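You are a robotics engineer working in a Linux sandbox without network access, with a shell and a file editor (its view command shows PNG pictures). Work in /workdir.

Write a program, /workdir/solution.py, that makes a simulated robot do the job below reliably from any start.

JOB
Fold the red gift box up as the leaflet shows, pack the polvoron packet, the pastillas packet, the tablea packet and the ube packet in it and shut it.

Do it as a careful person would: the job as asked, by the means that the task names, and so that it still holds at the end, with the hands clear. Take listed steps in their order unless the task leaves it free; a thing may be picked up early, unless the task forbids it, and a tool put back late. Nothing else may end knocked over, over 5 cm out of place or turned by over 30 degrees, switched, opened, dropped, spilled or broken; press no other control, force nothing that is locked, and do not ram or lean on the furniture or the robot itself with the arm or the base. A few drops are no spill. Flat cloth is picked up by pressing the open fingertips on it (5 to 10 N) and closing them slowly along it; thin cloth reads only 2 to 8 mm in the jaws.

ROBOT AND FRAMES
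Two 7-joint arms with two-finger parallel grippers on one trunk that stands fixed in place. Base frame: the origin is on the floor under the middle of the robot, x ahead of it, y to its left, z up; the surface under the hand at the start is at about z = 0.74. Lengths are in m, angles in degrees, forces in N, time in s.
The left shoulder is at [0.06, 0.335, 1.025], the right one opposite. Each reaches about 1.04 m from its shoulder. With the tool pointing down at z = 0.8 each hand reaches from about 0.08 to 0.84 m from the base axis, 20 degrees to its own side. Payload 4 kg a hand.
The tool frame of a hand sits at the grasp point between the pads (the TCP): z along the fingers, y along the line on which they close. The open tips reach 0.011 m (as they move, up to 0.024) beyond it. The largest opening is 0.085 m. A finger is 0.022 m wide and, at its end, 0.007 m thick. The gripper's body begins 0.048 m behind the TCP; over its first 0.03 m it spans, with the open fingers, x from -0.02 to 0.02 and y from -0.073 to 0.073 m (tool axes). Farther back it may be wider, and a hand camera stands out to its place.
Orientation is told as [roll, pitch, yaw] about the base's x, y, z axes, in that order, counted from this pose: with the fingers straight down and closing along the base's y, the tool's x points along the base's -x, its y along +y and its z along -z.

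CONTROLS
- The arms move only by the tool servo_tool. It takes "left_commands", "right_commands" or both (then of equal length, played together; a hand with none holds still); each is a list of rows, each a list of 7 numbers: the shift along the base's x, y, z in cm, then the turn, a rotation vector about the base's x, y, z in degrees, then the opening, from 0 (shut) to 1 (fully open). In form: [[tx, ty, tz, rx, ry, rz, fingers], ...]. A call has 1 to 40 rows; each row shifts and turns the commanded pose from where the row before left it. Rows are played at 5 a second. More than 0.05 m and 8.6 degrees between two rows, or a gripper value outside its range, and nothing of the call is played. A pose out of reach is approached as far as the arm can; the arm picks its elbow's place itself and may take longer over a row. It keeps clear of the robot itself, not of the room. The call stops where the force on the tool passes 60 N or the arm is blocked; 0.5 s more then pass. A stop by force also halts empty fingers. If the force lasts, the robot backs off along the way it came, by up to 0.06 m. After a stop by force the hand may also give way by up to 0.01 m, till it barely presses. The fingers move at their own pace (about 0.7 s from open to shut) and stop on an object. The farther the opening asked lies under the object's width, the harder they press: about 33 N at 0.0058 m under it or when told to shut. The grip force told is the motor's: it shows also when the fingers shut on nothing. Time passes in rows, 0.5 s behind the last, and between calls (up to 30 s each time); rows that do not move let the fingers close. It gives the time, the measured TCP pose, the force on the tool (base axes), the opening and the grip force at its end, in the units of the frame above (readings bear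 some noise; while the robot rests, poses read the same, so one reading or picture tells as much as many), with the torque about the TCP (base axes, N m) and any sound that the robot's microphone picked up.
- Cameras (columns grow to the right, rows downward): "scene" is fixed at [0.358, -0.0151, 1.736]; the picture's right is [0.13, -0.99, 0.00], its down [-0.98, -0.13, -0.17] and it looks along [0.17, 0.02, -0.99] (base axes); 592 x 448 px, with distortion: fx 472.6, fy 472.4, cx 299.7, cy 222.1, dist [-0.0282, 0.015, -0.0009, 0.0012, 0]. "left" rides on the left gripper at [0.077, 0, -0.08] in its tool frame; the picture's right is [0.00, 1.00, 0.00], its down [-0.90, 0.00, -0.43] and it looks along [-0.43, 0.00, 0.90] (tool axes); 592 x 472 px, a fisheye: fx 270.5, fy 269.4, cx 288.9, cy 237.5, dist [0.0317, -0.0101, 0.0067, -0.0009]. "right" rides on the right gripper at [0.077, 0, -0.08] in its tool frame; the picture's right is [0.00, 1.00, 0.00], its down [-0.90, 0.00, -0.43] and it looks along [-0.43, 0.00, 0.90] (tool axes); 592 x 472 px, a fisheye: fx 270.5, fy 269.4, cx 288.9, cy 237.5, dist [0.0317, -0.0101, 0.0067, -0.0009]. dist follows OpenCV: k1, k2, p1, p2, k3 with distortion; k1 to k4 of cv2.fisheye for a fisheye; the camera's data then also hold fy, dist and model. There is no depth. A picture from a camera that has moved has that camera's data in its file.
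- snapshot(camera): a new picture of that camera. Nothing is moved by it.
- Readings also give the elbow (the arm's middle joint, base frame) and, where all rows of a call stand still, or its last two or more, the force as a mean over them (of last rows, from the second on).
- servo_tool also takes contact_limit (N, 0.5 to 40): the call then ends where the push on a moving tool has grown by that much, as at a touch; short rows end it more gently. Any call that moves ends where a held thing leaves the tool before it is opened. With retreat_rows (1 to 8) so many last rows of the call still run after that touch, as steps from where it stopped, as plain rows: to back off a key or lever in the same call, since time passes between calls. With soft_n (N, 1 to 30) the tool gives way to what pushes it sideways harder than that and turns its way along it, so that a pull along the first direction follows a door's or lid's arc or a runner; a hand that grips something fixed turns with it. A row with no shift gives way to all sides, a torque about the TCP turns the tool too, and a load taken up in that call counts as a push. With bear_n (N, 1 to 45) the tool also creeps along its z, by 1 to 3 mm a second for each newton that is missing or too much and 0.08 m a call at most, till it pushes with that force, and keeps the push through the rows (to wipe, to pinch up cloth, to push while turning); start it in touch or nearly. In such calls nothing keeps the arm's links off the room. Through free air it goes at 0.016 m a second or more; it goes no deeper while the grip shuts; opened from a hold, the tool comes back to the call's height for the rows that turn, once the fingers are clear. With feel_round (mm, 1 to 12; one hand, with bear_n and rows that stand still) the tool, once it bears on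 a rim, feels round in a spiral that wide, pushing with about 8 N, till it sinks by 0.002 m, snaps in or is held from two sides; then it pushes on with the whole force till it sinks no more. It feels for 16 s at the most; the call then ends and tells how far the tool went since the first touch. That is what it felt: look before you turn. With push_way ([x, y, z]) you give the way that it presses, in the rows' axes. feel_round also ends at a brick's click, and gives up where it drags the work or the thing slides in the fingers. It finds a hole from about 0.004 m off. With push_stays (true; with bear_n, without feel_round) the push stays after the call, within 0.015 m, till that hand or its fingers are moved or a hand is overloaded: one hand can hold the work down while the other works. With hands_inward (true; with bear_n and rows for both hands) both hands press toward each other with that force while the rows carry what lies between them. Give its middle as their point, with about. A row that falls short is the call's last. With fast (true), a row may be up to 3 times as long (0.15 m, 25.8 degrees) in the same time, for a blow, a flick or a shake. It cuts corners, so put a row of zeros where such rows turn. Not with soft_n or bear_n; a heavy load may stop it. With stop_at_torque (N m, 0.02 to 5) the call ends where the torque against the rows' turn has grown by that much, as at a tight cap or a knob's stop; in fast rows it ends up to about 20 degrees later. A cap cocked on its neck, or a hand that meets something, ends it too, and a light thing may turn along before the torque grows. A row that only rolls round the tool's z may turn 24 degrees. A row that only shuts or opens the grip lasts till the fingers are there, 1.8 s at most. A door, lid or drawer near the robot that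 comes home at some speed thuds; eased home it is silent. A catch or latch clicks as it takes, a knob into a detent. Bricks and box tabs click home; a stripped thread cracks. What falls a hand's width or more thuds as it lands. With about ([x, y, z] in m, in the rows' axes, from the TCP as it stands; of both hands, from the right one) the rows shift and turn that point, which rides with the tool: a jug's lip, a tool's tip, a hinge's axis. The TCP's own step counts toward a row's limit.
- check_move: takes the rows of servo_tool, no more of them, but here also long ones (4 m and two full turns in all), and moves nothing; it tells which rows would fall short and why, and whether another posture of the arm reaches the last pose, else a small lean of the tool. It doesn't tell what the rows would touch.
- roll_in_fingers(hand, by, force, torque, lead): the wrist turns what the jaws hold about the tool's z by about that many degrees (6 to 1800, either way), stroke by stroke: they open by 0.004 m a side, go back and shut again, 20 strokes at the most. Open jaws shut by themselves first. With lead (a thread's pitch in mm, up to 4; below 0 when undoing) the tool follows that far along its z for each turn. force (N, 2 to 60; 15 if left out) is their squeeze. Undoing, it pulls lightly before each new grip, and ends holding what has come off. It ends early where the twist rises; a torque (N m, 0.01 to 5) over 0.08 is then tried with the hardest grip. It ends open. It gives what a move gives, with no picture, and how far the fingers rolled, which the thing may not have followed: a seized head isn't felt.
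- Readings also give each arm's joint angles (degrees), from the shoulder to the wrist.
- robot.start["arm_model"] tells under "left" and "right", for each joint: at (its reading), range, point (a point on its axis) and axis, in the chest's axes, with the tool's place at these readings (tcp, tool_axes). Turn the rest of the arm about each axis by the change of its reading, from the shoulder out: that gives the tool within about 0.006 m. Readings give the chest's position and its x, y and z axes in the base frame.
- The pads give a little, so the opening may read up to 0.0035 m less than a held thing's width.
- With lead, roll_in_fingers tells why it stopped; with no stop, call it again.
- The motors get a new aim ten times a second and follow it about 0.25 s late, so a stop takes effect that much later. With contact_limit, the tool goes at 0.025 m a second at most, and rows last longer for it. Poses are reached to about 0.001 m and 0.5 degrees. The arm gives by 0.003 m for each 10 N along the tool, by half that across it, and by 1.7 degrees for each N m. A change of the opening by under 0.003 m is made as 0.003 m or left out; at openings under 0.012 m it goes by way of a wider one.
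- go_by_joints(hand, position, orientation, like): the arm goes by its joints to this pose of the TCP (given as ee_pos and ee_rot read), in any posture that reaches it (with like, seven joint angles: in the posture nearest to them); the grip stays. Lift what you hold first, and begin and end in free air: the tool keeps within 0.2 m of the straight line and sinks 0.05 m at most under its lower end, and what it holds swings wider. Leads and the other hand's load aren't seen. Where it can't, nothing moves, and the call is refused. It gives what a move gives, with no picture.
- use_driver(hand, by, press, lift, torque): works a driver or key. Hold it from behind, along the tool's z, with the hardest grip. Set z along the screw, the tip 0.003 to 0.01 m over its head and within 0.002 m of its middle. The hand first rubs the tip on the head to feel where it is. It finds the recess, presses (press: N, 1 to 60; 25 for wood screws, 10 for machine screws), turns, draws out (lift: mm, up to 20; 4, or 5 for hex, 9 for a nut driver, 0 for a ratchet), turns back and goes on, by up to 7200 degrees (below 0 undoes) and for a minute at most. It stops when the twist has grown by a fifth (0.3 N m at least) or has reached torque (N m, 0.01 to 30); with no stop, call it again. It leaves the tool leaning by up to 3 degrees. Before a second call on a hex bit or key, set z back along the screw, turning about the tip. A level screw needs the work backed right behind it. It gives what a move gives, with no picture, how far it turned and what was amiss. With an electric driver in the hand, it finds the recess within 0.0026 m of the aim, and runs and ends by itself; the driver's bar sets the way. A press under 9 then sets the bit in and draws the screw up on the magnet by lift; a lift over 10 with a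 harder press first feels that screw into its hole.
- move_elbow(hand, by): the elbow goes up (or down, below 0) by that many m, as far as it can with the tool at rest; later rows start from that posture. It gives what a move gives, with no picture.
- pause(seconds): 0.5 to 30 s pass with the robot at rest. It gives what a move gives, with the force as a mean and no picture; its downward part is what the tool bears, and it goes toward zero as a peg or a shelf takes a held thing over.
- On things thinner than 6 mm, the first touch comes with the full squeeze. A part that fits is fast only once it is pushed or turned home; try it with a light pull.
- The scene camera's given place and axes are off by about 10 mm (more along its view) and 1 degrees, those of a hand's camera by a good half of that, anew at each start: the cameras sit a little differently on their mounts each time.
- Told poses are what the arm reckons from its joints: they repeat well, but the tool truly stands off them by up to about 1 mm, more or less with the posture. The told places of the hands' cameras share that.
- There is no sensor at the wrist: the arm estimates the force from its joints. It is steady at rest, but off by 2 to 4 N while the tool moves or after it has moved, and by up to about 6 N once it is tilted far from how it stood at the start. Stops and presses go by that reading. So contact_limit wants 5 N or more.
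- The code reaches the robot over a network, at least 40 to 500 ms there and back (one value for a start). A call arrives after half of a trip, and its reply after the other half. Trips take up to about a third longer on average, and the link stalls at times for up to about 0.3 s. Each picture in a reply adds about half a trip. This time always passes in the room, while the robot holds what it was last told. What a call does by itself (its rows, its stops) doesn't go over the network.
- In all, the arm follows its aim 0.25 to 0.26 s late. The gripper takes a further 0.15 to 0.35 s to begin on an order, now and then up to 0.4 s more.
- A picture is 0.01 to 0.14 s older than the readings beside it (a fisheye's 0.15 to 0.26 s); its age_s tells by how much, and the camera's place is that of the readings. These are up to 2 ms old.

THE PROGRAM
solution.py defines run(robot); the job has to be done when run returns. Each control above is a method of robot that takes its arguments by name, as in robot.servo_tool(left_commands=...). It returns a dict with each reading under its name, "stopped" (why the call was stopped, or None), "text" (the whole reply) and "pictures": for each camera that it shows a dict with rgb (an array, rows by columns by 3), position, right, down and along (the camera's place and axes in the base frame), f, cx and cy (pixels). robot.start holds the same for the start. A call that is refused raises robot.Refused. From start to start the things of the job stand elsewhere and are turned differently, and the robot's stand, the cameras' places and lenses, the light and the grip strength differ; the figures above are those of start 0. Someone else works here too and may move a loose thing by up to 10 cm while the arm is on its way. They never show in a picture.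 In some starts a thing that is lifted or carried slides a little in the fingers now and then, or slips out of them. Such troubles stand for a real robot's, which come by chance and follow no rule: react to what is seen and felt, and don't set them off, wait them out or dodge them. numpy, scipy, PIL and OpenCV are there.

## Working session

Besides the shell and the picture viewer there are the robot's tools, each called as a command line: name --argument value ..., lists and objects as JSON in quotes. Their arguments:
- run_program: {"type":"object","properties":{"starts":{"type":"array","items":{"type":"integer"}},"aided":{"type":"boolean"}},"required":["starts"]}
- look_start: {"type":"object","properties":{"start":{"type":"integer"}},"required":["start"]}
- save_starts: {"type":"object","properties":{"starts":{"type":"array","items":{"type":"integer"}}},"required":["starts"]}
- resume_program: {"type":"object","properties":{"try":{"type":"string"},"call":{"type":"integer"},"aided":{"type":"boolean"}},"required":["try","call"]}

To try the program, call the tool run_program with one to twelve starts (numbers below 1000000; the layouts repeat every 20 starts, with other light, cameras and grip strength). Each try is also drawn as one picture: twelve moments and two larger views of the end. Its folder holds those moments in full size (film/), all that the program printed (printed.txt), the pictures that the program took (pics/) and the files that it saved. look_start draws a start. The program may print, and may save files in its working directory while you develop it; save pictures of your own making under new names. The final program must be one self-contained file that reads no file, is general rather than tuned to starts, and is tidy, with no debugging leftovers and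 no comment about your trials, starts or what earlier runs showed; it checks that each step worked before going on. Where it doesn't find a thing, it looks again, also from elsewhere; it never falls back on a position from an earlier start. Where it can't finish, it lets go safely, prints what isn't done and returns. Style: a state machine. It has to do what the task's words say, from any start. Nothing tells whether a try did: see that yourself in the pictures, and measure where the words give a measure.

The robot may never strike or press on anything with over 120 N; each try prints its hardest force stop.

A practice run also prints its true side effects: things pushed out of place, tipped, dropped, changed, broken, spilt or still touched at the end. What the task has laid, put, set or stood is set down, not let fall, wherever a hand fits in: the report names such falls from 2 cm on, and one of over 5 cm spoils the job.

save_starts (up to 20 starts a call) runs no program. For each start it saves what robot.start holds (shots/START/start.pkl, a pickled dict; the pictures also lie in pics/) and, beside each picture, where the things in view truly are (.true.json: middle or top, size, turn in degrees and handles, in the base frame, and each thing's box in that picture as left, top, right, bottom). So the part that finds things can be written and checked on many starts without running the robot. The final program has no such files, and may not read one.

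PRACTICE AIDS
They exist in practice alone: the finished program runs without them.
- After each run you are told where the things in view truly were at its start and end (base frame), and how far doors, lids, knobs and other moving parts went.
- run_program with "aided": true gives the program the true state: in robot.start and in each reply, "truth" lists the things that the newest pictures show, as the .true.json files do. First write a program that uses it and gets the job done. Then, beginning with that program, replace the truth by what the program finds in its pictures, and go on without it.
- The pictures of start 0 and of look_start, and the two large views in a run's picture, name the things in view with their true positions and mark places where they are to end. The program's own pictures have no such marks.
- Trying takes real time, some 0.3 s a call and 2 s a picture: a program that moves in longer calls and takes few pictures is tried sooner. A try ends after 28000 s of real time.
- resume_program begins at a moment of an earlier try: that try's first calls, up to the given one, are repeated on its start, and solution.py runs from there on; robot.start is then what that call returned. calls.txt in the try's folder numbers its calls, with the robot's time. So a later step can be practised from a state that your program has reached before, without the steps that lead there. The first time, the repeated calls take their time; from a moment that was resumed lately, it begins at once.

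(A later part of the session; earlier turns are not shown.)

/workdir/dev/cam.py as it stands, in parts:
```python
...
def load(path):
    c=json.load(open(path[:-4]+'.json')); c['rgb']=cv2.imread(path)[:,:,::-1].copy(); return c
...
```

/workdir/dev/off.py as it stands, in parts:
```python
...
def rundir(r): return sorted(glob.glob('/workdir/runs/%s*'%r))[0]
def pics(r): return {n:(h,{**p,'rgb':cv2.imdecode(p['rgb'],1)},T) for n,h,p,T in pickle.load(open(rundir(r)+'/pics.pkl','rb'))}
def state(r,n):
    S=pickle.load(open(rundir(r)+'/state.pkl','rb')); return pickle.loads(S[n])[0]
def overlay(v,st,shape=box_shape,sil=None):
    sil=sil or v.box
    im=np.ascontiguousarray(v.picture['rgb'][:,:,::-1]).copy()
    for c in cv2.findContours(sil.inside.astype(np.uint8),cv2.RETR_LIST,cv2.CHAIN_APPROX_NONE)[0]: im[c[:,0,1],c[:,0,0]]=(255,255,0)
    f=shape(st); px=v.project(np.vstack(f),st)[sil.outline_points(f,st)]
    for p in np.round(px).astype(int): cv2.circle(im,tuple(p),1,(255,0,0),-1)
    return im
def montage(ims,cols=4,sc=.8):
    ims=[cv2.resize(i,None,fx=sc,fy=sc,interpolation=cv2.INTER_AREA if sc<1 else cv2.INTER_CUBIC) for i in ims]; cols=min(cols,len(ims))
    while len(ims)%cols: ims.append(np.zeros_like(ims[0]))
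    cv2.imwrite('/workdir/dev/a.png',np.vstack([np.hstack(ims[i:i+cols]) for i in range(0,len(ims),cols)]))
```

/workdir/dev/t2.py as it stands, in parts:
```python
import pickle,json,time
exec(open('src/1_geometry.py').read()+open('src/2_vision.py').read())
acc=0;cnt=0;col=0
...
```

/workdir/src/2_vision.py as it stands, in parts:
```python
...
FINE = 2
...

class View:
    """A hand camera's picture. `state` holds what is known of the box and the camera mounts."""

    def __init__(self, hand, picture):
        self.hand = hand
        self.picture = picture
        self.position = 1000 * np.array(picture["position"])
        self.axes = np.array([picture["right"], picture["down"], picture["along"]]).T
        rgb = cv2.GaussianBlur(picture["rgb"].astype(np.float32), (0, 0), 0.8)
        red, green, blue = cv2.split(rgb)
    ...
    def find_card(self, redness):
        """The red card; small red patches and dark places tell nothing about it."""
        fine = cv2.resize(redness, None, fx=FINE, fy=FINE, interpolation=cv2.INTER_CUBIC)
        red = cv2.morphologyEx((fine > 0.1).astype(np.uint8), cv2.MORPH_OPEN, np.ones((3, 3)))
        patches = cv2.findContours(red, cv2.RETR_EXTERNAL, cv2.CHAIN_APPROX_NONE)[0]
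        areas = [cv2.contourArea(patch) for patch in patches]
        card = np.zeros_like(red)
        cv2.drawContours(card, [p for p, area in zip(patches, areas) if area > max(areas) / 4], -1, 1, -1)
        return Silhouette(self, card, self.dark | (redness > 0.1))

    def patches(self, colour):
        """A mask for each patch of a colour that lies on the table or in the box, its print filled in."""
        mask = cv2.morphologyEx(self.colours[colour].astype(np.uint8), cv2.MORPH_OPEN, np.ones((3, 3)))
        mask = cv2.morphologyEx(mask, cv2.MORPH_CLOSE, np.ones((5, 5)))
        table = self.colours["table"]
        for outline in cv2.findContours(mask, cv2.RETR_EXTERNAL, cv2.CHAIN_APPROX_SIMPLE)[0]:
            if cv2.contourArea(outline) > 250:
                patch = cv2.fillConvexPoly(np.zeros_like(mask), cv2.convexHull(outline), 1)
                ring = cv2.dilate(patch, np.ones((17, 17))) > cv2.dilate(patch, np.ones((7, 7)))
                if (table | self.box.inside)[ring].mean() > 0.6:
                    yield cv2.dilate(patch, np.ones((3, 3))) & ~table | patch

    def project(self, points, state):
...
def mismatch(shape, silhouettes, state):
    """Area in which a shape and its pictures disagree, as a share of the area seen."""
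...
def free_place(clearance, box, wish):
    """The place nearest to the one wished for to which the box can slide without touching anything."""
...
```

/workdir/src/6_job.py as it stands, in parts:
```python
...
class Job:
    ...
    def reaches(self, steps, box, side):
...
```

```bash
cd /workdir; cat src/5_packets.py src/6_job.py
```

```text
# The packets go in side by side. The gripper's knuckles keep it away from the walls, so the
# first two are let down in the middle, lying across, and are then pushed to the back; the
# other two go lengthwise in front of them. Each has its u, the hand's yaw and its last v.
BERTHS = {"polvoron": (-35, -90, 34), "pastillas": (35, -90, 36), "tablea": (-27, 0, -15), "ube": (27, 0, -16)}
GRIP_HEIGHT = 9


def place_in(box, packet):
    axes, origin = box_frame(box)
    return (box_frame(packet)[1] - origin) @ axes


def room_for_hand(box, packet):
    """How far to the side of the box's middle a packet must lie for a hand to clear wall and lid."""
    if place_in(box, packet)[1] > 20:
        return 235
    return 135 + 50 * abs(sin(packet["yaw"] - box["yaw"]))


def holding(packet, place, yaw, lean):
    """Pinch across a packet whose underside has its middle at a place."""
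    axes = upright(yaw, lean, rot(UP, yaw) @ V)
    return tips_at(place + UP * GRIP_HEIGHT, axes, packet["size"][1]).opened(0)


def packet_grip(hands, box, packet, lean):
    """Pinch on a packet where it lies, with the camera on the side towards the box."""
    turn = (packet["yaw"] - box["yaw"] + 90) % 180 - 90
    return holding(packet, place_in(box, packet) * (hands.side, 1, 1), hands.side * turn - 90, lean)


def hover(hands, grip):
    """Go round the lid to a place from which the camera sees what a pinch is to take."""
    above = grip.shifted(0, 0, 90).opened(OPEN)
    beside = above.shifted(0, min(0, -above.tcp[1]), 30)
    hands.go(work=[beside, above, above, above], free=True)


def pick_up(hands, packet, grip):
    width = packet["size"][1]
    hands.go(work=[grip.shifted(0, 0, 35).opened(width + 24)], free=True)
    if hands.go(work=[grip.opened(width + 24)], touch=8):
        raise Setback("a finger came down on something")
    hands.go(work=[grip.opened(width + 8), grip, grip, grip])
    hands.expect_grip("work", width - 5, width + 3, "the packet")


def stow(hands, name, packet, grip, lean):
    """Carry a packet round the lid and over the side wall, and set it down on the floor."""
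    u, yaw, v = BERTHS[name]
    u, width = u * hands.side, packet["size"][1]
    first_v = 0 if v > 0 else v - 4

    def at(*place):
        return holding(packet, np.array(place, float), yaw, lean)

    outside = grip.tcp[0]
    way = [grip.shifted(0, 0, 75)]
    if outside > 170:
        way = [grip.shifted(0, 0, 32), grip.shifted(0, -10 - grip.tcp[1], 32), at(170, -10, 32), at(145, -10, 75)]
    hands.go(work=way + [at(u, first_v, 75)], step=25, free=True)
    hands.expect_grip("work", width - 5, width + 3, "the packet")
    stopped = hands.go(work=[at(u, first_v, CARD + 3), at(u, min(v, 0), CARD + 2), at(u, min(v, 0), CARD - 1)], touch=8)
    height = hands.aim("work").tcp[2] - at(0, 0, CARD).tcp[2]
    if stopped and height > 35:
        hands.go(work=[at(u, first_v, 75), *way[::-1], grip], step=25)
        raise Setback("the way into the box is blocked")
    loose = hands.aim("work").opened(width + 7)
    hands.go(work=[loose] * 4 + [loose.shifted(0, 0, 30)], step=15)
    if v > 0 and height < 8:
        push_back(hands, u, -width / 2, v - width / 2)
    hands.go(work=[hands.aim("work").shifted(0, 0, 90)])


def push_back(hands, u, start, end):
    """Push a packet whose front face is at v = `start` along the floor with the fingers' sides."""
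    def behind(v, z):
        return tips_at((u, v - 11, z), upright(), 20)

    hands.go(work=[behind(start - 4, 60), behind(start - 4, 32)], free=True)
    if hands.go(work=[behind(start - 4, CARD + 6)], touch=8):
        raise Setback("a finger came down on something")
    hands.go(work=[behind(end, CARD + 6), behind(end, CARD + 6), behind(end - 5, CARD + 6)], step=6)


# ------------------------------------------------------------------------- state machine

HIGH = tips_at((220, -20, 300), upright(-90, 30), OPEN)
SURVEY = [PARK,
          tips_at((170, 60, 180), upright(-35), OPEN),
          tips_at((170, 40, 210), upright(-90), OPEN),
          tips_at((170, -10, 170), upright(-170, 15), OPEN)]
OTHER_LOOKOUTS = [tips_at((230, 40, 260), upright(-90, 25), OPEN), tips_at((190, -60, 240), upright(-60, 20), OPEN)]
PACKET_LOOKOUTS = [tips_at((260, -10, 220), upright(-90), OPEN), tips_at((300, -70, 200), upright(-40), OPEN),
                   tips_at((90, -40, 200), upright(-90, 15), OPEN), tips_at((250, 30, 300), upright(-130), OPEN)]
LEVEL_WITH_LID = tips_at((190, 0, 55), upright(-90, 70), OPEN)
MAX_TRIES = 4


class Stuck(Exception):
    """The job cannot be finished."""


def square(box):
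    """A frame at the box's place that faces the robot however the box is turned."""
    return {**box, "yaw": 0}


class Job:
    """Each state judges the last look, does one thing if it must, and names the next state."""

    def __init__(self, robot):
        self.robot = robot
        self.hands = Hands(robot)
        self.box = {**dict.fromkeys([*PANELS, *MOUNT], 0), "x": 450, "y": 0, "z": TABLE_HEIGHT, "yaw": 0}
        self.clearance = None
        self.tries = Counter()
        self.latched, self.packed, self.views = [], [], []
        self.state = "survey"

    def run(self):
        while self.state != "done":
            try:
                self.state = getattr(self, self.state)()
            except Setback as setback:
                print(f"{self.state}: {setback}")
                self.recover()

    def attempt(self, what):
        self.tries[what] += 1
        if self.tries[what] > MAX_TRIES:
            raise Stuck(f"could not {what}")

    # ---- looking

    def view(self, hand):
        return View(hand, self.robot.snapshot(camera=hand)["pictures"][hand])

    def views_from(self, pose):
        self.go_to(pose)
        return [self.view(hand) for hand in HANDS]

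    def go_to(self, pose):
        """Take the hands to a lookout, one on each side of the box."""
        hands = self.hands
        hands.face(square(self.box), 1)
        self.unwind([role for role in ROLES if hands.wrist_flipped(role)])
        with suppress(Setback):
            hands.go(hold=[pose.mirrored()] * 3, work=[pose] * 3, free=True)

    def unwind(self, roles):
        for role in roles:
            self.hands.unwind(role, HIGH if role == "work" else HIGH.mirrored())

    def loose_creases(self):
        creases = ["lid", "tuck", "left wing", "right wing"]
        if not self.latched:
            creases = ["front", "back"] + creases
        for side in HANDS:
            if side not in self.latched:
                creases += [f"{side} {part}" for part in ("wall", "lining", "front ear", "back ear")]
        return creases

    def look(self, *also, **expected):
        """Measure the box's place and creases, from other lookouts too if the fit is poor."""
        guess = {**self.box, **expected}
        views = [view for lookout in also for view in self.views_from(lookout)]
        for lookout in (PARK, *OTHER_LOOKOUTS):
            views += self.views_from(lookout)
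            fit, wrong = fit_box(views, guess, self.loose_creases())
            if wrong < 0.12:
                self.box, self.views = fit, views
                return
        raise Stuck("the box is not to be made out")

    def locate(self, name):
        """Find a packet in the last look, or else from other lookouts."""
        for views in chain([self.views], map(self.views_from, PACKET_LOOKOUTS)):
            packet = find_packet(views, self.box, name)
            if packet:
                return packet
        raise Stuck(f"the {name} packet is not to be found")

    def recover(self):
        self.let_go()
        self.look()

    def let_go(self):
        """Loosen both hands and draw them back."""
        hands = self.hands
        hands.settle(*HANDS)
        for role in ROLES:
            loose = hands.aim(role).opened(min(OPEN, hands.width(role) + 25))
            try:
                hands.go(**{role: [loose] * 4 + [loose.backed(30).shifted(0, 0, 10), loose.backed(70).shifted(0, 0, 50)]},
                         step=12, free=True)
            except Setback:
                hands.settle(*HANDS)

    # ---- making room to reach

    def reaches(self, steps, box, side):
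        for step in steps:
            rehearsal = Rehearsal(self.hands)
            rehearsal.face(box, side)
            step(rehearsal, box)
            if not rehearsal.in_reach():
                return False
        return True

    def arrange(self, steps, wishes):
        """Find a place (x, y, yaw) and a side from which the steps are in reach; slide the box there."""
        options = [(free_place(self.clearance, self.box, {"x": x, "y": y, "yaw": yaw}), side)
                   for x, y, yaw, side in wishes]
        goal, side = next((option for option in options if self.reaches(steps, *option)), options[0])
        near = np.hypot(goal["x"] - self.box["x"], goal["y"] - self.box["y"]) < 25 and abs(goal["yaw"] - self.box["yaw"]) < 4
        if not (near and self.reaches(steps, self.box, side)):
            self.slide(goal)
        self.hands.face(self.box, side)

    def slide(self, goal):
        def step(hands, box):
            slide_box(hands, box, goal)

        step(self.hands_for([step]), self.box)
        self.box = goal
        self.look()

    def hands_for(self, steps):
        """The hands, in the roles in which they reach these steps where the box is."""
        sides = (1, -1) if self.box["y"] < 0 else (-1, 1)
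        self.hands.face(self.box, next((side for side in sides if self.reaches(steps, self.box, side)), sides[0]))
        return self.hands

    # ---- states

    def survey(self):
        """Find the flat blank, and from several views of it how the cameras really sit."""
        self.attempt("find the flat box")
        self.hands.face(square(self.box), 1)
        self.unwind(ROLES)
        found = find_blank(self.views_from(OTHER_LOOKOUTS[1 - self.tries["find the flat box"] % 2]), self.box)
        if found is None:
            return "survey"
        self.box = found
        views = [view for pose in SURVEY[::-1] for view in self.views_from(pose)]
        silhouettes = [view.box for view in views]
        fit = search(box_shape, silhouettes, found, {"x": 16, "y": 16, "yaw": 6})
        for _ in range(2):
            fit = refine(box_shape, silhouettes, fit, {"x": 30, "y": 30, "z": 0.5, "yaw": 10, **MOUNT})[0]
        if max(mismatch(box_shape, [silhouette], fit) for silhouette in silhouettes) > 0.08:
            return "survey"
        self.box, self.clearance = fit, map_clearance(views, fit)
        return "front"

    def front(self):
        if self.box["front"] > 52:
            return "back"
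        self.attempt("fold the front wall")
        hands = self.hands_for([lambda hands, box: (reach_for_front(hands), fold_front(hands))])
        reach_for_front(hands)
        seen = fit_box([self.view(hand) for hand in HANDS], self.box, [])[0]
        if np.hypot(seen["x"] - self.box["x"], seen["y"] - self.box["y"]) > 5 or abs(seen["yaw"] - self.box["yaw"]) > 2:
            self.box = seen
            raise Setback("the box has been moved")
        fold_front(hands)
        self.look(front=66)
        return "front"

    def back(self):
        if self.box["back"] > 55:
            return "ears"
        self.attempt("fold the back wall")
        first = 1 if self.box["y"] < 0 else -1
        self.arrange([fold_back], [(450, y * side, yaw * side, side) for side in (first, -first)
                                   for y, yaw in ((-30, 0), (-90, 0), (-30, -10), (-30, 12))])
        fold_back(self.hands, self.box)
        self.look(back=77, lid=-19)
        return "back"

    def ears(self):
        out = {side: [wall for wall in ("back", "front") if self.box[f"{side} {wall} ear"] < 60] for side in HANDS}
        sides = sorted((side for side in HANDS if out[side]), key=lambda side: SIDE_SIGN[side] * self.box["y"])
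        if not sides:
            return "sides"
        side = sides[0]
        self.attempt(f"fold the {side} ears")
        self.arrange([fold_ears], [(x, 0, 0, SIDE_SIGN[side]) for x in (490, 515, 540)])
        fold_ears(self.hands, self.box, out[side])
        self.look(**{f"{side} {wall} ear": 82 for wall in out[side]})
        return "ears"

    def sides(self):
        sides = sorted((side for side in HANDS if side not in self.latched),
                       key=lambda side: (self.box[f"{side} wall"] < 30, SIDE_SIGN[side] * self.box["y"]))
        if not sides:
            return "pack"
        side = sides[0]
        self.attempt(f"lock the {side} side")

        def step(hands, box):
            return fold_side(hands, take_wall(hands) if self.latched else take_ears(hands, box), box[f"{side} wall"] > 30)

        self.arrange([step], [(x, 0, 0, SIDE_SIGN[side]) for x in (490, 515, 540)])
        if step(self.hands, self.box):
            self.latched.append(side)
            parts = ("wall", "rim", "lining", "front ear", "back ear")
            self.look(front=90, back=90, **{f"{side} {part}": 90 for part in parts})
        else:
            self.look(**{f"{side} {part}": 55 for part in ("wall", "rim", "lining")})
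        return "sides"

    def pack(self):
        name = next((name for name in PACKETS if name not in self.packed), None)
        if name is None:
            return "flaps"
        hands, box, packet = self.hands, self.box, self.locate(name)
        u, v, _ = place_in(box, packet)
        if abs(u) < 80 and abs(v) < 55:
            self.packed.append(name)
            return "pack"
        self.attempt(f"pack the {name} packet")
        side = 1 if u > 0 else -1
        lacking = room_for_hand(box, packet) - abs(u)
        if lacking > 0:
            self.slide({**box, "y": box["y"] + side * (lacking + 15)})
            return "pack"

        def rehearse(lean):
            def step(hands, box):
                grip = packet_grip(hands, box, packet, lean)
                hover(hands, grip)
                pick_up(hands, packet, grip)
                stow(hands, name, packet, grip, lean)
            return self.reaches([step], box, side)

        self.go_to(PARK)
        lean = next(filter(rehearse, (0, -20, 12)), 0)
        hands.face(box, side)
        hover(hands, packet_grip(hands, box, packet, lean).shifted(0, -70 * (1 - self.tries[f"pack the {name} packet"] % 2), 0))
        packet = find_packet([self.view(hands.hand("work"))], box, name)
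        if packet is None or np.linalg.norm(place_in(box, packet)[:2] - (u, v)) > 25:
            raise Setback(f"the {name} packet is not where it was")
        grip = packet_grip(hands, box, packet, lean)
        pick_up(hands, packet, grip)
        stow(hands, name, packet, grip, lean)
        self.look()
        return "pack"

    def flaps(self):
        sides = [side for side in HANDS[::-1] if self.box[f"{side} wing"] < 72]
        tuck = self.box["tuck"] < 40
        if not sides and not tuck:
            return "shut"
        side = sides[0] if sides else "right"
        self.attempt(f"crease the flaps from the {side}")

        def step(hands, box):
            grip = take_wall(hands)
            if tuck:
                crease_tuck(hands, box)
            if sides:
                crease_wing(hands, box)
            let_go(hands, grip)

        self.arrange([step], [(x, 0, 0, SIDE_SIGN[side]) for x in (475, 455, 495)])
        step(self.hands, self.box)
        self.look(**{"tuck": 59, f"{side} wing": 90})
        return "flaps"

    def shut(self):
        if self.box["lid"] > 87:
            return "done"
        self.attempt("shut the lid")
        if self.box["lid"] < 0:
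            self.arrange([shut_lid], [(475, 0, 0, 1), (440, 0, 0, 1), (440, 0, 0, -1)])
        shut_lid(self.hands_for([shut_lid]), self.box)
        self.go_to(PARK)
        self.look(LEVEL_WITH_LID, lid=91, tuck=89)
        return "shut"


def run(robot):
    job = Job(robot)
    try:
        job.run()
    except (Stuck, robot.Refused) as trouble:
        job.let_go()
        print(f"Not finished: {trouble}; stopped at the step '{job.state}'.")
    else:
        print("The box is folded, packed and shut.")
```

```bash
cd /workdir; cat dev/off.py; cat dev/wrap.py; cat dev/sum.sh; ls -d */064* 2>/dev/null; ls -d 064* 2>/dev/null; ls
```

```text
import pickle,glob,sys,time
exec(''.join(open(f).read() for f in sorted(glob.glob('/workdir/src/[1-9]_*.py'))))
np.set_printoptions(suppress=True,precision=2,linewidth=200)
def rundir(r): return sorted(glob.glob('/workdir/runs/%s*'%r))[0]
def pics(r): return {n:(h,{**p,'rgb':cv2.imdecode(p['rgb'],1)},T) for n,h,p,T in pickle.load(open(rundir(r)+'/pics.pkl','rb'))}
def state(r,n):
    S=pickle.load(open(rundir(r)+'/state.pkl','rb')); return pickle.loads(S[n])[0]
def overlay(v,st,shape=box_shape,sil=None):
    sil=sil or v.box
    im=np.ascontiguousarray(v.picture['rgb'][:,:,::-1]).copy()
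    for c in cv2.findContours(sil.inside.astype(np.uint8),cv2.RETR_LIST,cv2.CHAIN_APPROX_NONE)[0]: im[c[:,0,1],c[:,0,0]]=(255,255,0)
    f=shape(st); px=v.project(np.vstack(f),st)[sil.outline_points(f,st)]
    for p in np.round(px).astype(int): cv2.circle(im,tuple(p),1,(255,0,0),-1)
    return im
def montage(ims,cols=4,sc=.8):
    ims=[cv2.resize(i,None,fx=sc,fy=sc,interpolation=cv2.INTER_AREA if sc<1 else cv2.INTER_CUBIC) for i in ims]; cols=min(cols,len(ims))
    while len(ims)%cols: ims.append(np.zeros_like(ims[0]))
    cv2.imwrite('/workdir/dev/a.png',np.vstack([np.hstack(ims[i:i+cols]) for i in range(0,len(ims),cols)]))

# ======================= development only
import pickle, sys, traceback, time
_log = open('log.txt', 'w')
def L(*a): print(*a, file=_log, flush=True)
def _short(n): return {'front': 'F', 'back': 'B', 'lid': 'Lid', 'tuck': 'T'}.get(n) or n[0].upper() + {'wall': 'W', 'rim': 'R', 'lining': 'I', 'wing': 'Wg', 'front ear': 'FE', 'back ear': 'BE'}[n.split(' ', 1)[1]]
def _name(t):
    n = t['name'][13:]
    for a, b in (('front wall', 'front'), ('back wall', 'back'), ('tuck flap', 'tuck'), ('outer wall', 'wall'), ('wall top', 'rim'), ('inner wall', 'lining'), ('lid wing', 'wing')): n = n.replace(a, b)
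    return n
class Spy:
    def __init__(s, robot): s.r = robot; s.n = CALL; s.start = robot.start; s.Refused = robot.Refused; s.T = {}; s.ang = {}; s.job = None; s.pics = []; s.saved = {}
    def __getattr__(s, k):
        f = getattr(s.r, k)
        def call(**kw):
            try: r = f(**kw)
            except s.Refused as e: s.n += 1; L(s.n, 'REFUSED', k, e); raise
            s.n += 1
            for t in r.get('truth') or []: s.T[t['name']] = t
            fr = [f for f in traceback.extract_stack()[:-1] if f.name not in ('go', 'run', '<genexpr>', '<lambda>', '<listcomp>', 'call', 'step')][-1]
            if k == 'check_move': L(s.n, 'check', r['text'][:110])
            elif k == 'snapshot':
                p = r['pictures'][kw['camera']]; s.pics.append((s.n, kw['camera'], {**p, 'rgb': cv2.imencode('.png', p['rgb'])[1]}, dict(s.T)))
            else:
                note = ' // '.join(l for l in r['text'].split('\n') if not l.startswith(('time_s', 'left_', 'right_', 'chest', 'left joints allow', 'right joints allow')))
                H = s.job.hands; info = ''
                for h in HANDS:
                    if h + '_commands' in kw or kw.get('hand') == h:
                        info += ' %s(%.0f %.0f %.0f) F(%.0f %.0f %.0f) w%.0f' % (h[0].upper(), *((np.array(r[h + '_ee_pos']) * 1000 - H.origin) @ H.axes), *(np.array(r[h + '_wrist_force']) @ H.axes), r[h + '_grip_width'] * 1000) + ' j%s' % ','.join('%.0f' % a for a in r[h + '_joint angles'][3:])
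                    elif np.linalg.norm(r[h + '_wrist_force']) > 9: info += ' [%s F(%.0f %.0f %.0f)]' % (h[0], *(np.array(r[h + '_wrist_force']) @ H.axes))
                    if fr.name in ('take_ears', 'force_down') and h + '_commands' in kw: info += ' g%.0f' % r[h + '_gripper_force']
                ch = []
                for t in r.get('truth') or []:
                    if 'now' in t and t['name'].startswith('red'):
                        n = _short(_name(t))
                        if abs(t['now'] - s.ang.get(n, 0)) > 1.4: ch.append('%s %.0f' % (n, t['now'])); s.ang[n] = t['now']
                    if t['name'].endswith('packet'):
                        d = (np.array(t['centre']) * 1000 - H.origin) @ H.axes; n = t['name'][:3]; c = np.array([*t['centre'], t['yaw'] / 1000, t['tilt'] / 1000]) * 1000
                        if n in s.ang and np.abs(c - s.ang[n]).max() > 1.5 or n not in s.ang:
                            if n in s.ang: ch.append('%s(%.0f %.0f %.0f y%.0f t%.0f)' % (n, *d, t['yaw'], t['tilt']))
                            s.ang[n] = c
                    if t['name'] == 'red gift box':
                        d = (np.array(t['centre']) * 1000 - H.origin) @ H.axes
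                        dy = (t['yaw'] - np.degrees(np.arctan2(H.axes[1, 1], H.axes[0, 1])) + 180) % 180 - 90; dy = (dy + 180) % 180 - 90
                        info += ' box(%.0f %.0f %.0f)%s' % (d[0], d[1], (t['yaw'] + 90 - np.degrees(np.arctan2(H.axes[1, 1], H.axes[0, 1])) + 90) % 180 - 90, ' tilt%s' % t['tilt'] if t['tilt'] else '')
                L(s.n, '%s:%d' % (fr.name, fr.lineno), info, ' '.join(sorted(ch)), note[:200])
            return r
        return call
def _report(job, tag):
    s = job.robot; b = job.box; t = s.T.get('red gift box'); o = ''
    if t: o = 'err(%.1f %.1f %.1f)' % (b['x'] - t['centre'][0] * 1000, b['y'] - t['centre'][1] * 1000, (b['yaw'] - 90 - t['yaw'] + 90) % 180 - 90)
    A = {_name(t): t['now'] for t in s.T.values() if 'now' in t and t['name'].startswith('red')}
    L('==', s.n, tag, '(%.0f %.0f %.1f)' % (b['x'], b['y'], b['yaw']), o, ' '.join('%s %.0f%s' % (_short(n), b[n], '/%.0f' % A[n] if n in A else '') for n in PANELS if n != 'base' and (abs(b[n]) > 4 or abs(A.get(n, 0)) > 4) and not (b[n] == 90 and abs(A.get(n, 90) - 90) < 6)))
_fit_box = fit_box
def fit_box(*a):
    r = _fit_box(*a); L('fit wrong %.3f' % r[1]); return r
_find_packet = find_packet
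def find_packet(views, box, name):
    f = _find_packet(views, box, name); t = SPY.T.get(name + ' packet')
    L('find', name, f and '(%.0f %.0f %.0f) uv(%.0f %.0f) %s' % (f['x'], f['y'], f['yaw'], *place_in(box, f)[:2], f['size']), 'err(%.1f %.1f %.0f)' % (f['x'] - t['centre'][0] * 1000, f['y'] - t['centre'][1] * 1000, (f['yaw'] - t['yaw']) % 180 - 90) if f and t else '')
    return f
def _wrap_state(name):
    f = getattr(Job, name)
    def g(job):
        s = job.robot; keep = {k: v for k, v in job.__dict__.items() if k not in ('robot', 'hands', 'views')}
        s.saved[s.n] = pickle.dumps((keep, {k: {h: tuple(p) for h, p in v.items()} if k == 'aims' else v for k, v in job.hands.__dict__.items() if k not in ('robot', 'reading')}))
        _report(job, name)
        if name == STOP: raise Stuck('dev stop')
        try: return f(job)
        except Setback as e: L('== SETBACK', e); raise
    setattr(Job, name, g)
for _n in ('survey', 'front', 'back', 'ears', 'sides', 'pack', 'flaps', 'shut'): _wrap_state(_n)
_init = Job.__init__
def _new_init(job, robot):
    _init(job, robot); robot.job = job
    if STATE:
        import zlib, base64
        a, b = pickle.loads(zlib.decompress(base64.b64decode(STATE))); job.__dict__.update(a); b['aims'] = {h: Pose(*p) for h, p in b['aims'].items()}; job.hands.__dict__.update(b)
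        job.state = GOTO or job.state
Job.__init__ = _new_init
_run = run
def run(robot):
    global SPY
    s = SPY = Spy(robot)
    try: _run(s)
    finally:
        _report(s.job, 'end'); L('mount', np.round([s.job.box[k] for k in MOUNT], 2), 'z %.1f' % s.job.box['z'])
        pickle.dump(s.saved, open('state.pkl', 'wb')); pickle.dump(s.pics, open('pics.pkl', 'wb'))
#!/bin/bash
# usage: sum.sh RUNNUMBER...   compact summary
for r in "$@"; do for d in /workdir/runs/${r}*; do echo "#### $d: $(tail -1 $d/printed.txt)"; python3 - $d <<'P'
import sys,re
L=open(sys.argv[1]+'/log.txt').read().split('\n'); seq=[]; errs=[]
for l in L:
    m=re.match(r'== (\d+) (\w+) \((.*?)\) (?:err\((.*?)\))?',l)
    if m:
        if not seq or not seq[-1].startswith(m[1]+':'): seq.append(m[1]+':'+m[2])
        else: seq[-1]=m[1]+':'+m[2]
        if m[4]: errs.append(max(abs(float(x)) for x in m[4].split()[:2]))
    elif l.startswith('== SETBACK'): seq.append('!!'+l[11:60]+'!!')
    elif 'REFUSED' in l: seq.append('!!'+l[:100])
    elif 'heard' in l: seq.append('<%s %s>'%(l.split()[0],l.split('heard:')[1].split('//')[0].strip()))
    elif l.startswith('fit wrong') and float(l.split()[2])>0.09: seq.append('(fit %s)'%l.split()[2])
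print(' '.join(seq)); print('max err %.1f'%max(errs or [0]), 'maxF', max([max(abs(int(x)) for x in m.split()) for l in L for m in re.findall(r' F\((.*?)\)',l)] or [0]), [l for l in L if l.startswith('== ')][-1][:150])
P
done; done
runs/064_start15
runs/064_start16
runs/064_start17
runs/064_start18
runs/064_start19
runs/064_start4
__pycache__
dev
pics
runs
shots
solution.py
src
start0
```

```bash
cd /workdir; tail -32 runs/064_start17/log.txt | cut -c1-220; cat > /tmp/v.py <<'E'
exec(open('/workdir/dev/off.py').read())
P=pics('064_start17'); ks=sorted(P)[-8:]; print(ks)
S=pickle.load(open(rundir('064_start17')+'/state.pkl','rb')); print(sorted(S)[-3:])
st=state('064_start17',sorted(S)[-1])['box']; st={**st,'lid':91,'tuck':89}
vs=[View(P[k][0],P[k][1]) for k in ks]
print([round(mismatch(box_shape,[v.box],st),3) for v in vs])
montage([overlay(v,st) for v in vs],4,.8)
E
python3 /tmp/v.py
```

```text
301 press:587  R(-106 0 78) F(4 1 21) w60 j94,7,44,110 box(1 -1 -1)  
302 press:587  R(-106 0 78) F(4 2 21) w60 j94,7,44,110 box(1 -1 -1)  
303 shut_lid:974  L(-20 63 257) F(0 -0 -0) w85 j32,22,104,45 [r F(4 2 20)] box(1 -1 -1) T 56 
304 shut_lid:975  L(-20 63 177) F(-1 -1 -1) w85 j45,23,91,43 [r F(4 2 20)] box(1 -1 -1)  
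305 shut_lid:976  L(-20 -42 160) F(-3 1 1) w85 j57,14,91,38 [r F(5 2 20)] box(1 -1 -1) B 91 Lid 42 
306 shut_lid:977  L(-20 -41 160) F(-1 2 0) w58 j57,14,91,38 [r F(3 2 20)] box(1 -1 -1) Lid 50 
307 shut_lid:979  L(-20 -33 154) F(-1 -2 0) w55 j77,23,69,30 [r F(4 2 20)] box(1 -1 -1) Lid 42 T 64 
308 shut_lid:979  L(-20 -34 147) F(-1 -0 2) w55 j83,28,62,25 [r F(4 2 20)] box(1 -1 -1) T 74 
309 shut_lid:979  L(-21 -36 137) F(-1 -1 0) w55 j90,34,54,17 [r F(4 2 20)] box(1 -1 -1) Lid 47 T 86 
310 shut_lid:979  L(-20 -35 129) F(-1 -3 2) w52 j96,40,48,10 [r F(4 2 20)] box(1 -1 -1) Lid 50 T 97 
311 shut_lid:979  L(-20 -34 122) F(-0 -3 2) w50 j98,44,45,5 [r F(4 2 20)] box(1 -1 -1) Lid 52 T 105 
312 shut_lid:979  L(-20 -31 118) F(0 -6 4) w48 j99,45,43,3 [r F(4 2 20)] box(1 -1 -1) Lid 55 T 112 
313 shut_lid:979  L(-21 -32 113) F(-1 -3 4) w48 j100,47,42,1 [r F(4 2 20)] box(1 -1 -1) Lid 58 
314 shut_lid:979  L(-21 -32 109) F(-0 -4 5) w48 j99,46,43,3 [r F(4 2 20)] box(1 -1 -1) Lid 62 
315 shut_lid:979  L(-21 -33 103) F(-2 -4 1) w50 j98,44,43,5 [r F(4 2 20)] box(1 -1 -1) Lid 67 T 110 
316 shut_lid:979  L(-21 -34 98) F(-0 -4 2) w53 j97,42,44,8 [r F(4 2 20)] box(1 -1 -1) Lid 72 T 104 
317 shut_lid:979  L(-21 -34 96) F(-0 -3 4) w53 j96,40,45,10 [r F(4 2 20)] box(1 -1 -1) B 90 Lid 75 T 101 
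318 shut_lid:980  L(-21 -44 75) F(-2 0 5) w81 j88,32,53,21 [r F(4 2 20)] box(1 -1 -1) Lid 92 T 88 
319 shut_lid:981  L(-20 -45 153) F(-1 0 -2) w81 j83,27,64,25 [r F(4 2 20)] box(1 -1 -1)  
320 shut_lid:982  R(-156 0 129) F(2 0 0) w60 j96,5,49,105 box(1 -1 -1)  
321 go_to:1133  L(-206 1 179) F(1 -1 0) w85 j103,11,47,77 R(206 0 178) F(-1 1 1) w85 j103,9,46,79 box(-1 -1 1)  
322 go_to:1133  L(-200 0 59) F(1 -1 0) w85 j99,14,45,100 R(200 -1 59) F(-2 1 2) w85 j99,12,44,102 box(-1 -1 1)  
325 go_to:1133  L(-207 0 179) F(0 -2 0) w85 j103,11,47,77 R(207 0 179) F(-1 0 1) w85 j103,9,46,79 box(-1 -1 1)  
fit wrong 0.151
328 go_to:1133  L(-234 39 270) F(1 -1 -0) w85 j85,13,68,70 R(235 40 270) F(-1 0 1) w85 j85,12,68,71 box(-1 -1 1)  
fit wrong 0.174
331 go_to:1133  L(-194 -60 250) F(-1 -0 0) w85 j104,19,59,85 R(194 -59 250) F(-0 1 2) w85 j104,16,58,87 box(-1 -1 1)  
fit wrong 0.145
334 let_go:1179  R(218 -60 366) F(-1 0 1) w85 j88,10,79,91 box(-1 -1 1)  
335 let_go:1179  L(-218 -60 366) F(-0 -2 -1) w85 j88,12,79,89 box(-1 -1 1)  
== 335 end (492 1 1.8) err(1.0 -1.2 0.8) Lid -18/92 T 56/88 LWg 98/91 RWg 88/90
mount [-2.98 -4.81 -3.66 -0.31 -0.43 -0.42 -1.02  0.68  2.98 -0.1  -0.33 -0.08] z 739.5
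[323, 324, 326, 327, 329, 330, 332, 333]
[264, 281, 293]
[np.float64(0.033), np.float64(0.266), np.float64(0.028), np.float64(0.229), np.float64(0.244), np.float64(0.217), np.float64(0.029), np.float64(0.024)]
```

View /workdir/dev/a.png

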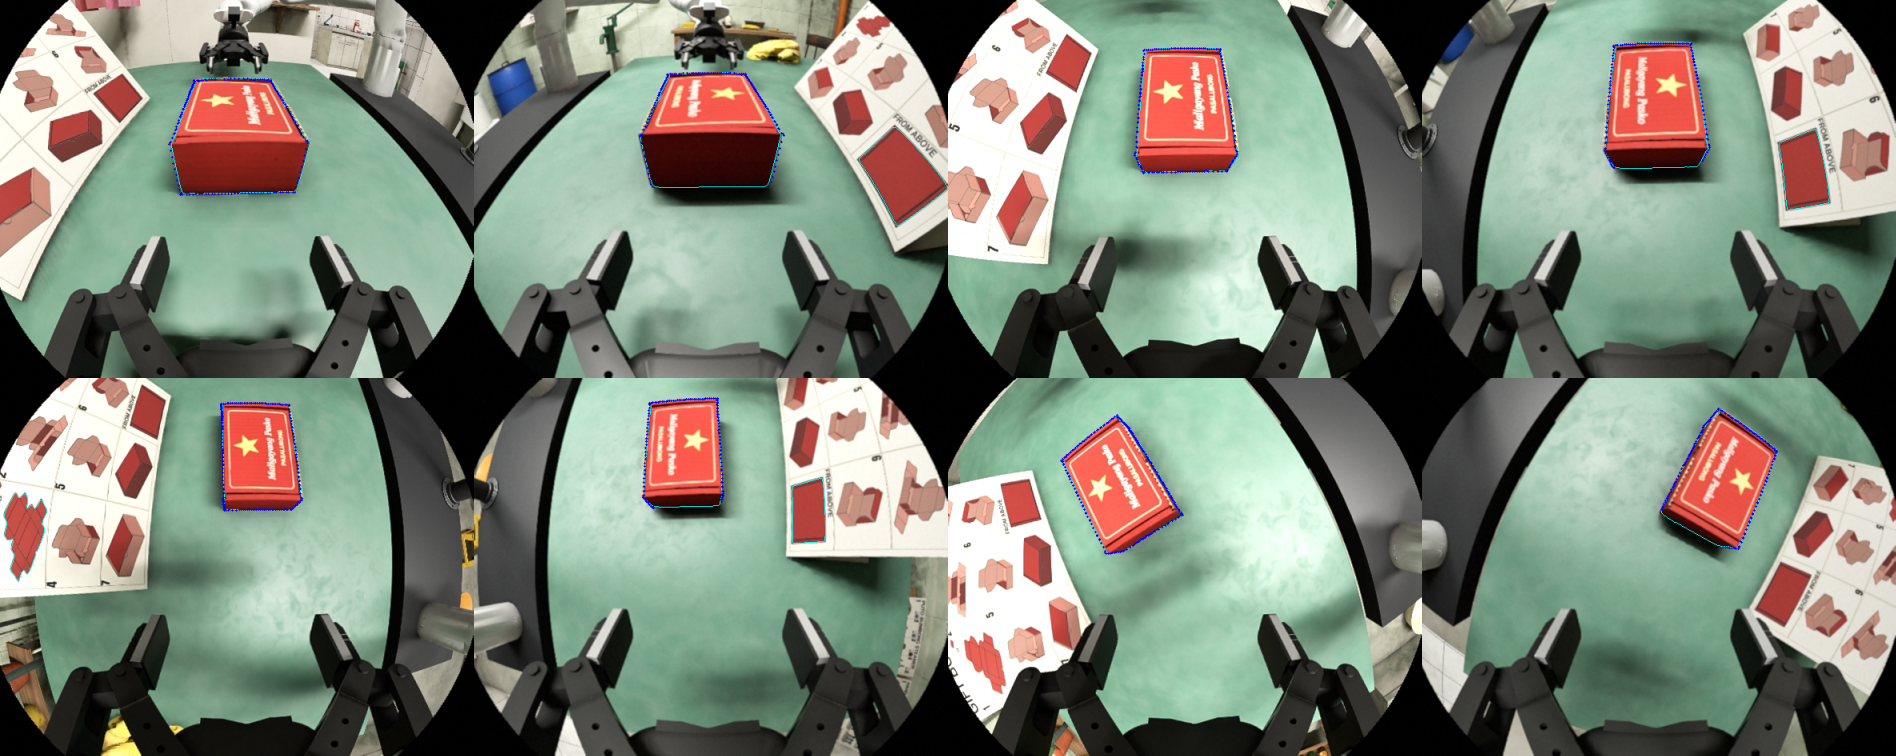

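```bash
cd /workdir; cat > /tmp/v.py <<'E'
exec(open('/workdir/dev/off.py').read())
import os
res=[]
for d in sorted(glob.glob('/workdir/runs/06[0-4]*')):
    r=os.path.basename(d)
    if not os.path.exists(d+'/pics.pkl'): continue
    try: P={n:(h,{**p,'rgb':cv2.imdecode(p['rgb'],1)},T) for n,h,p,T in pickle.load(open(d+'/pics.pkl','rb'))}
    except Exception as e: continue
    a=[];b=[]
    for n,(h,p,T) in P.items():
        v=View(h,p)
        m=v.box.inside.astype(np.uint8)
        cs=cv2.findContours(m,cv2.RETR_EXTERNAL,cv2.CHAIN_APPROX_NONE)[0]
        cs=sorted(cs,key=cv2.contourArea,reverse=True)
        for i,c in enumerate(cs):
            patch=cv2.drawContours(np.zeros_like(m),[c],-1,1,-1)
            ring=cv2.dilate(patch,np.ones((17,17)))>cv2.dilate(patch,np.ones((7,7)))
            (a if i==0 else b).append((round(v.colours['table'][ring].mean(),2),n,int(cv2.contourArea(c))))
    print(r,len(P),'largest',sorted(a)[:2],'others',sorted(b))
E
python3 /tmp/v.py 2>&1 | sed 's/np.float64//g'
```

```text
060_start10 8 largest [((0.49), 204, 56040), ((0.51), 173, 56361)] others []
061_start10 4 largest [((0.58), 170, 43058), ((0.58), 200, 42747)] others []
062_start10 0 largest [] others []
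063_start10 4 largest [((0.58), 176, 42630), ((0.59), 215, 41426)] others []
064_start15 59 largest [((0.29), 256, 35996), ((0.33), 272, 18484)] others [((0.0), 269, 3239), ((0.21), 216, 632), ((0.32), 199, 1147), ((0.84), 199, 1932), ((0.88), 233, 3128)]
064_start16 38 largest [((0.42), 23, 111750), ((0.52), 24, 35808)] others []
064_start17 52 largest [((0.43), 206, 3396), ((0.44), 202, 42280)] others [((0.0), 324, 7159), ((0.0), 327, 4698), ((0.0), 329, 3543), ((0.05), 240, 1417), ((0.1), 330, 3033), ((0.46), 254, 1733), ((0.47), 206, 1086), ((0.93), 240, 1995)]
064_start18 57 largest [((0.32), 256, 20937), ((0.49), 253, 10743)] others [((0.0), 252, 2761), ((0.0), 253, 4285), ((0.0), 355, 4520), ((0.86), 240, 2897), ((0.92), 206, 2402)]
064_start19 56 largest [((0.34), 216, 8352), ((0.53), 249, 9902)] others [((0.0), 211, 2281), ((0.0), 231, 2309), ((0.0), 248, 2311), ((0.0), 253, 2435), ((0.02), 212, 3148), ((0.02), 249, 3155), ((0.03), 232, 3159), ((0.39), 216, 2222), ((0.64), 216, 2888), ((0.82), 196, 1841), ((0.84), 236, 1864)]
064_start4 64 largest [((0.46), 195, 2782), ((0.49), 22, 121293)] others [((0.0), 228, 3391), ((0.0), 243, 3714), ((0.0), 246, 2289), ((0.0), 263, 2258), ((0.0), 278, 2293), ((0.04), 246, 2726), ((0.04), 278, 2732), ((0.05), 263, 2700), ((0.06), 195, 1299), ((0.13), 262, 3628), ((0.14), 245, 3855), ((0.14), 277, 3928), ((0.26), 227, 2989), ((0.59), 212, 3463), ((0.61), 195, 803), ((0.79), 195, 1657), ((0.91), 232, 2518), ((0.93), 250, 2060)]
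```

```bash
cd /workdir; python3 - <<'E'
import re
p='src/2_vision.py'; s=open(p).read()
s=s.replace('''class View:
    """A hand camera''','''def share_around(outline, mask):
    """How much of a band round an outline is set in a mask."""
    band = np.zeros(mask.shape, np.uint8)
    for value, thickness in ((1, 17), (0, 7), (0, cv2.FILLED)):
        cv2.drawContours(band, [outline], -1, value, thickness)
    return np.count_nonzero(mask & (band > 0)) / max(np.count_nonzero(band), 1)


class View:
    """A hand camera''')
s=s.replace('''        """The red card; small red patches and dark places tell nothing about it."""''','''        """The red card; small red patches, the leaflet's drawings and dark places tell nothing about it."""''')
s=s.replace('''        patches = cv2.findContours(red, cv2.RETR_EXTERNAL, cv2.CHAIN_APPROX_NONE)[0]
''','''        patches = [patch for patch in cv2.findContours(red, cv2.RETR_EXTERNAL, cv2.CHAIN_APPROX_NONE)[0]
                   if len(patch) > 100 and share_around(patch // FINE, self.colours["table"]) > 0.17]
''')
s=s.replace('''        for outline in cv2.findContours(mask, cv2.RETR_EXTERNAL, cv2.CHAIN_APPROX_SIMPLE)[0]:
            if cv2.contourArea(outline) > 250:
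                patch = cv2.fillConvexPoly(np.zeros_like(mask), cv2.convexHull(outline), 1)
                ring = cv2.dilate(patch, np.ones((17, 17))) > cv2.dilate(patch, np.ones((7, 7)))
                if (table | self.box.inside)[ring].mean() > 0.6:
                    yield cv2.dilate(patch, np.ones((3, 3))) & ~table | patch
''','''        for outline in cv2.findContours(mask, cv2.RETR_EXTERNAL, cv2.CHAIN_APPROX_SIMPLE)[0]:
            hull = cv2.convexHull(outline)
            if cv2.contourArea(outline) > 250 and share_around(hull, table | self.box.inside) > 0.6:
                patch = cv2.fillConvexPoly(np.zeros_like(mask), hull, 1)
                yield cv2.dilate(patch, np.ones((3, 3))) & ~table | patch
''')
open(p,'w').write(s)
p='src/6_job.py'; s=open(p).read()
s=s.replace('''        options = [(free_place(self.clearance, self.box, {"x": x, "y": y, "yaw": yaw}), side)
                   for x, y, yaw, side in wishes]
        goal, side = next((option for option in options if self.reaches(steps, *option)), options[0])
''','''        options = ((free_place(self.clearance, self.box, {"x": x, "y": y, "yaw": yaw + turn * side}), side)
                   for turn in (0, -12, 12, -24, 24) for x, y, yaw, side in wishes)
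        first = next(options)
        goal, side = next((option for option in chain([first], options) if self.reaches(steps, *option)), first)
''')
open(p,'w').write(s)
E
cat > /tmp/v.py <<'E'
exec(open('/workdir/dev/off.py').read())
import os
for d in sorted(glob.glob('/workdir/runs/064*')):
    r=os.path.basename(d)
    P={n:(h,{**p,'rgb':cv2.imdecode(p['rgb'],1)},T) for n,h,p,T in pickle.load(open(d+'/pics.pkl','rb'))}
    a=[];b=[]
    for n,(h,p,T) in P.items():
        v=View(h,p)
        m=v.box.inside.astype(np.uint8)
        cs=cv2.findContours(m,cv2.RETR_EXTERNAL,cv2.CHAIN_APPROX_NONE)[0]
        cs=sorted(cs,key=cv2.contourArea,reverse=True)
        if not cs: print('none',n)
        for i,c in enumerate(cs):
            (a if i==0 else b).append((round(share_around(c,v.colours['table']),2),n,int(cv2.contourArea(c))))
    print(r,len(P),'largest',sorted(a)[:3],'others',sorted(b))
E
python3 /tmp/v.py 2>&1 | sed 's/np.float64//g'; grep -n "^==" runs/064_start16/log.txt | cut -c1-200; grep -n -B12 -A6 "blocked" runs/064_start4/log.txt | cut -c1-220
```

```text
064_start15 59 largest [((0.31), 272, 18484), ((0.32), 256, 35996), ((0.43), 22, 114910)] others [((0.21), 216, 632), ((0.29), 199, 1147), ((0.81), 199, 1932), ((0.88), 233, 3128)]
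064_start16 38 largest [((0.44), 23, 111750), ((0.54), 24, 35808), ((0.56), 134, 74673)] others []
064_start17 52 largest [((0.44), 202, 42280), ((0.44), 236, 41776), ((0.44), 250, 41480)] others [((0.14), 330, 3033), ((0.46), 206, 1086), ((0.47), 254, 1733), ((0.92), 240, 1995)]
064_start18 57 largest [((0.31), 256, 20937), ((0.47), 253, 10743), ((0.51), 110, 72363)] others [((0.87), 240, 2897), ((0.91), 206, 2402)]
064_start19 56 largest [((0.34), 216, 8352), ((0.51), 249, 9902), ((0.52), 232, 10025)] others [((0.39), 216, 2222), ((0.67), 216, 2888), ((0.83), 196, 1841), ((0.83), 236, 1864)]
064_start4 64 largest [((0.49), 195, 2782), ((0.5), 22, 121293), ((0.5), 228, 9688)] others [((0.26), 227, 2989), ((0.61), 195, 803), ((0.62), 212, 3463), ((0.8), 195, 1657), ((0.91), 232, 2518), ((0.93), 250, 2060)]
1:== 0 survey (450 0 0.0)  
11:== 19 front (342 100 -20.8) err(-0.1 1.4 0.2) 
42:== 51 front (343 100 -20.4) err(-0.0 0.6 -0.4) F 65/65
43:== 51 back (343 100 -20.4) err(-0.0 0.6 -0.4) F 65/65
77:== 86 back (364 48 0.2) err(-0.3 -0.1 -0.8) F 62/61 B 75/73 Lid -19/-18 LBE -4/-4 LI 4/-0 RBE -12/-11
78:== 86 ears (364 48 0.2) err(-0.3 -0.1 -0.8) F 62/61 B 75/73 Lid -19/-18 LBE -4/-4 LI 4/-0 RBE -12/-11
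106:== 115 ears (466 89 0.0) err(0.6 0.1 0.0) F 61/61 B 61/62 Lid -16/-17 LFE 82/82 LBE 82/80 LI 7/-0 RBE -8/-9
120:== SETBACK a pose was out of reach
125:== 134 ears (465 89 0.1) err(-0.5 1.2 0.1) F 61/61 B 61/62 Lid -16/-17 LFE 83/82 LBE 82/80 RBE -7/-9
139:== SETBACK a pose was out of reach
144:== 153 ears (466 89 0.0) err(0.1 1.0 0.0) F 61/61 B 61/62 Lid -16/-17 LFE 84/82 LBE 83/80 LI 4/-0 RBE -7/-9
158:== SETBACK a pose was out of reach
163:== 172 ears (466 89 -0.5) err(0.4 0.7 -0.5) F 60/60 B 61/63 Lid -16/-17 LFE 84/82 LBE 83/80 LI 5/-0 RBE -7/-9
177:== SETBACK a pose was out of reach
182:== 191 ears (457 88 0.1) err(-0.1 1.5 0.1) F 60/60 B 61/63 Lid -15/-17 LFE 85/82 LBE 83/80 LI 5/-0 RBE -7/-9
185:== 193 end (457 88 0.1) err(-0.1 1.5 0.1) F 60/60 B 61/63 Lid -15/-17 LFE 85/82 LBE 83/80 LI 5/-0 RBE -7/-9
226-226 go_to:1133  L(-259 -9 232) F(0 -3 -0) w85 j92,17,67,58 R(260 -9 232) F(-3 0 0) w85 j96,20,66,69 box(-1 -1 0)  
227-find tablea (426 -402 -21) uv(347 -68) (52, 36, 24) err(0.1 -0.2 2)
228-229 go_to:1133  L(-208 -1 178) F(0 -2 -1) w85 j104,-8,42,89 R(207 -1 178) F(-2 -1 2) w85 j100,1,52,93 box(-1 -1 0)  
229-230 check every row is in reach
230-231 hover:1020  R(347 -68 122) F(-0 -0 -0) w85 j115,22,43,58 box(-1 -1 0)  
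231-find tablea (425 -402 -24) uv(346 -69) (52, 36, 24) err(-0.6 0.3 -1)
232-233 pick_up:1025  R(346 -68 67) F(1 1 1) w60 j118,27,34,51 box(-1 -1 0)  
233-234 pick_up:1026  R(346 -69 32) F(-2 -1 -0) w60 j120,31,27,47 box(-1 -1 0)  
234-235 pick_up:1028  R(346 -70 32) F(-2 -1 0) w36 j120,31,27,47 box(-1 -1 0)  
235-236 stow:1045  R(-27 -20 109) F(1 0 4) w36 j88,44,64,109 box(-139 -9 -1) RR 88 pas(-99 28 14 y-91 t0) pol(-170 25 15 y-89 t0) tab(-28 -21 78 y0 t0) 
236-237 stow:1047  R(-28 -21 109) F(-1 -0 2) w36 j88,44,63,109 box(-140 -9 -1) RI 92 stopped in row 1 (right hand): the force on the tool changed by as much as was asked; the commanded pose now lies on the row's line, as
237-238 stow:1050  R(347 -68 44) F(-1 -4 28) w36 j119,29,30,51 box(-128 -22 8) pas(-94 21 14 y-82 t0) pol(-164 7 15 y-81 t0) tab(348 -67 13 y-113 t0) 
238:== SETBACK the way into the box is blocked
239-239 let_go:1179  R(347 -68 152) F(-1 1 -2) w61 j112,18,48,60 box(-128 -22 8)  
240-240 let_go:1179  L(-253 -2 281) F(0 -1 -1) w85 j95,-11,60,88 box(-128 -22 8)  
241-241 go_to:1133  L(-207 -0 179) F(1 -2 0) w85 j104,-7,42,89 R(208 1 179) F(-2 -1 2) w85 j100,-2,52,95 box(-128 -22 8)  
242-fit wrong 0.081
243-== 243 pack (475 72 8.0) err(1.5 -0.3 0.0) Lid -17/-18 T -6/-0
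244-find tablea None 
```

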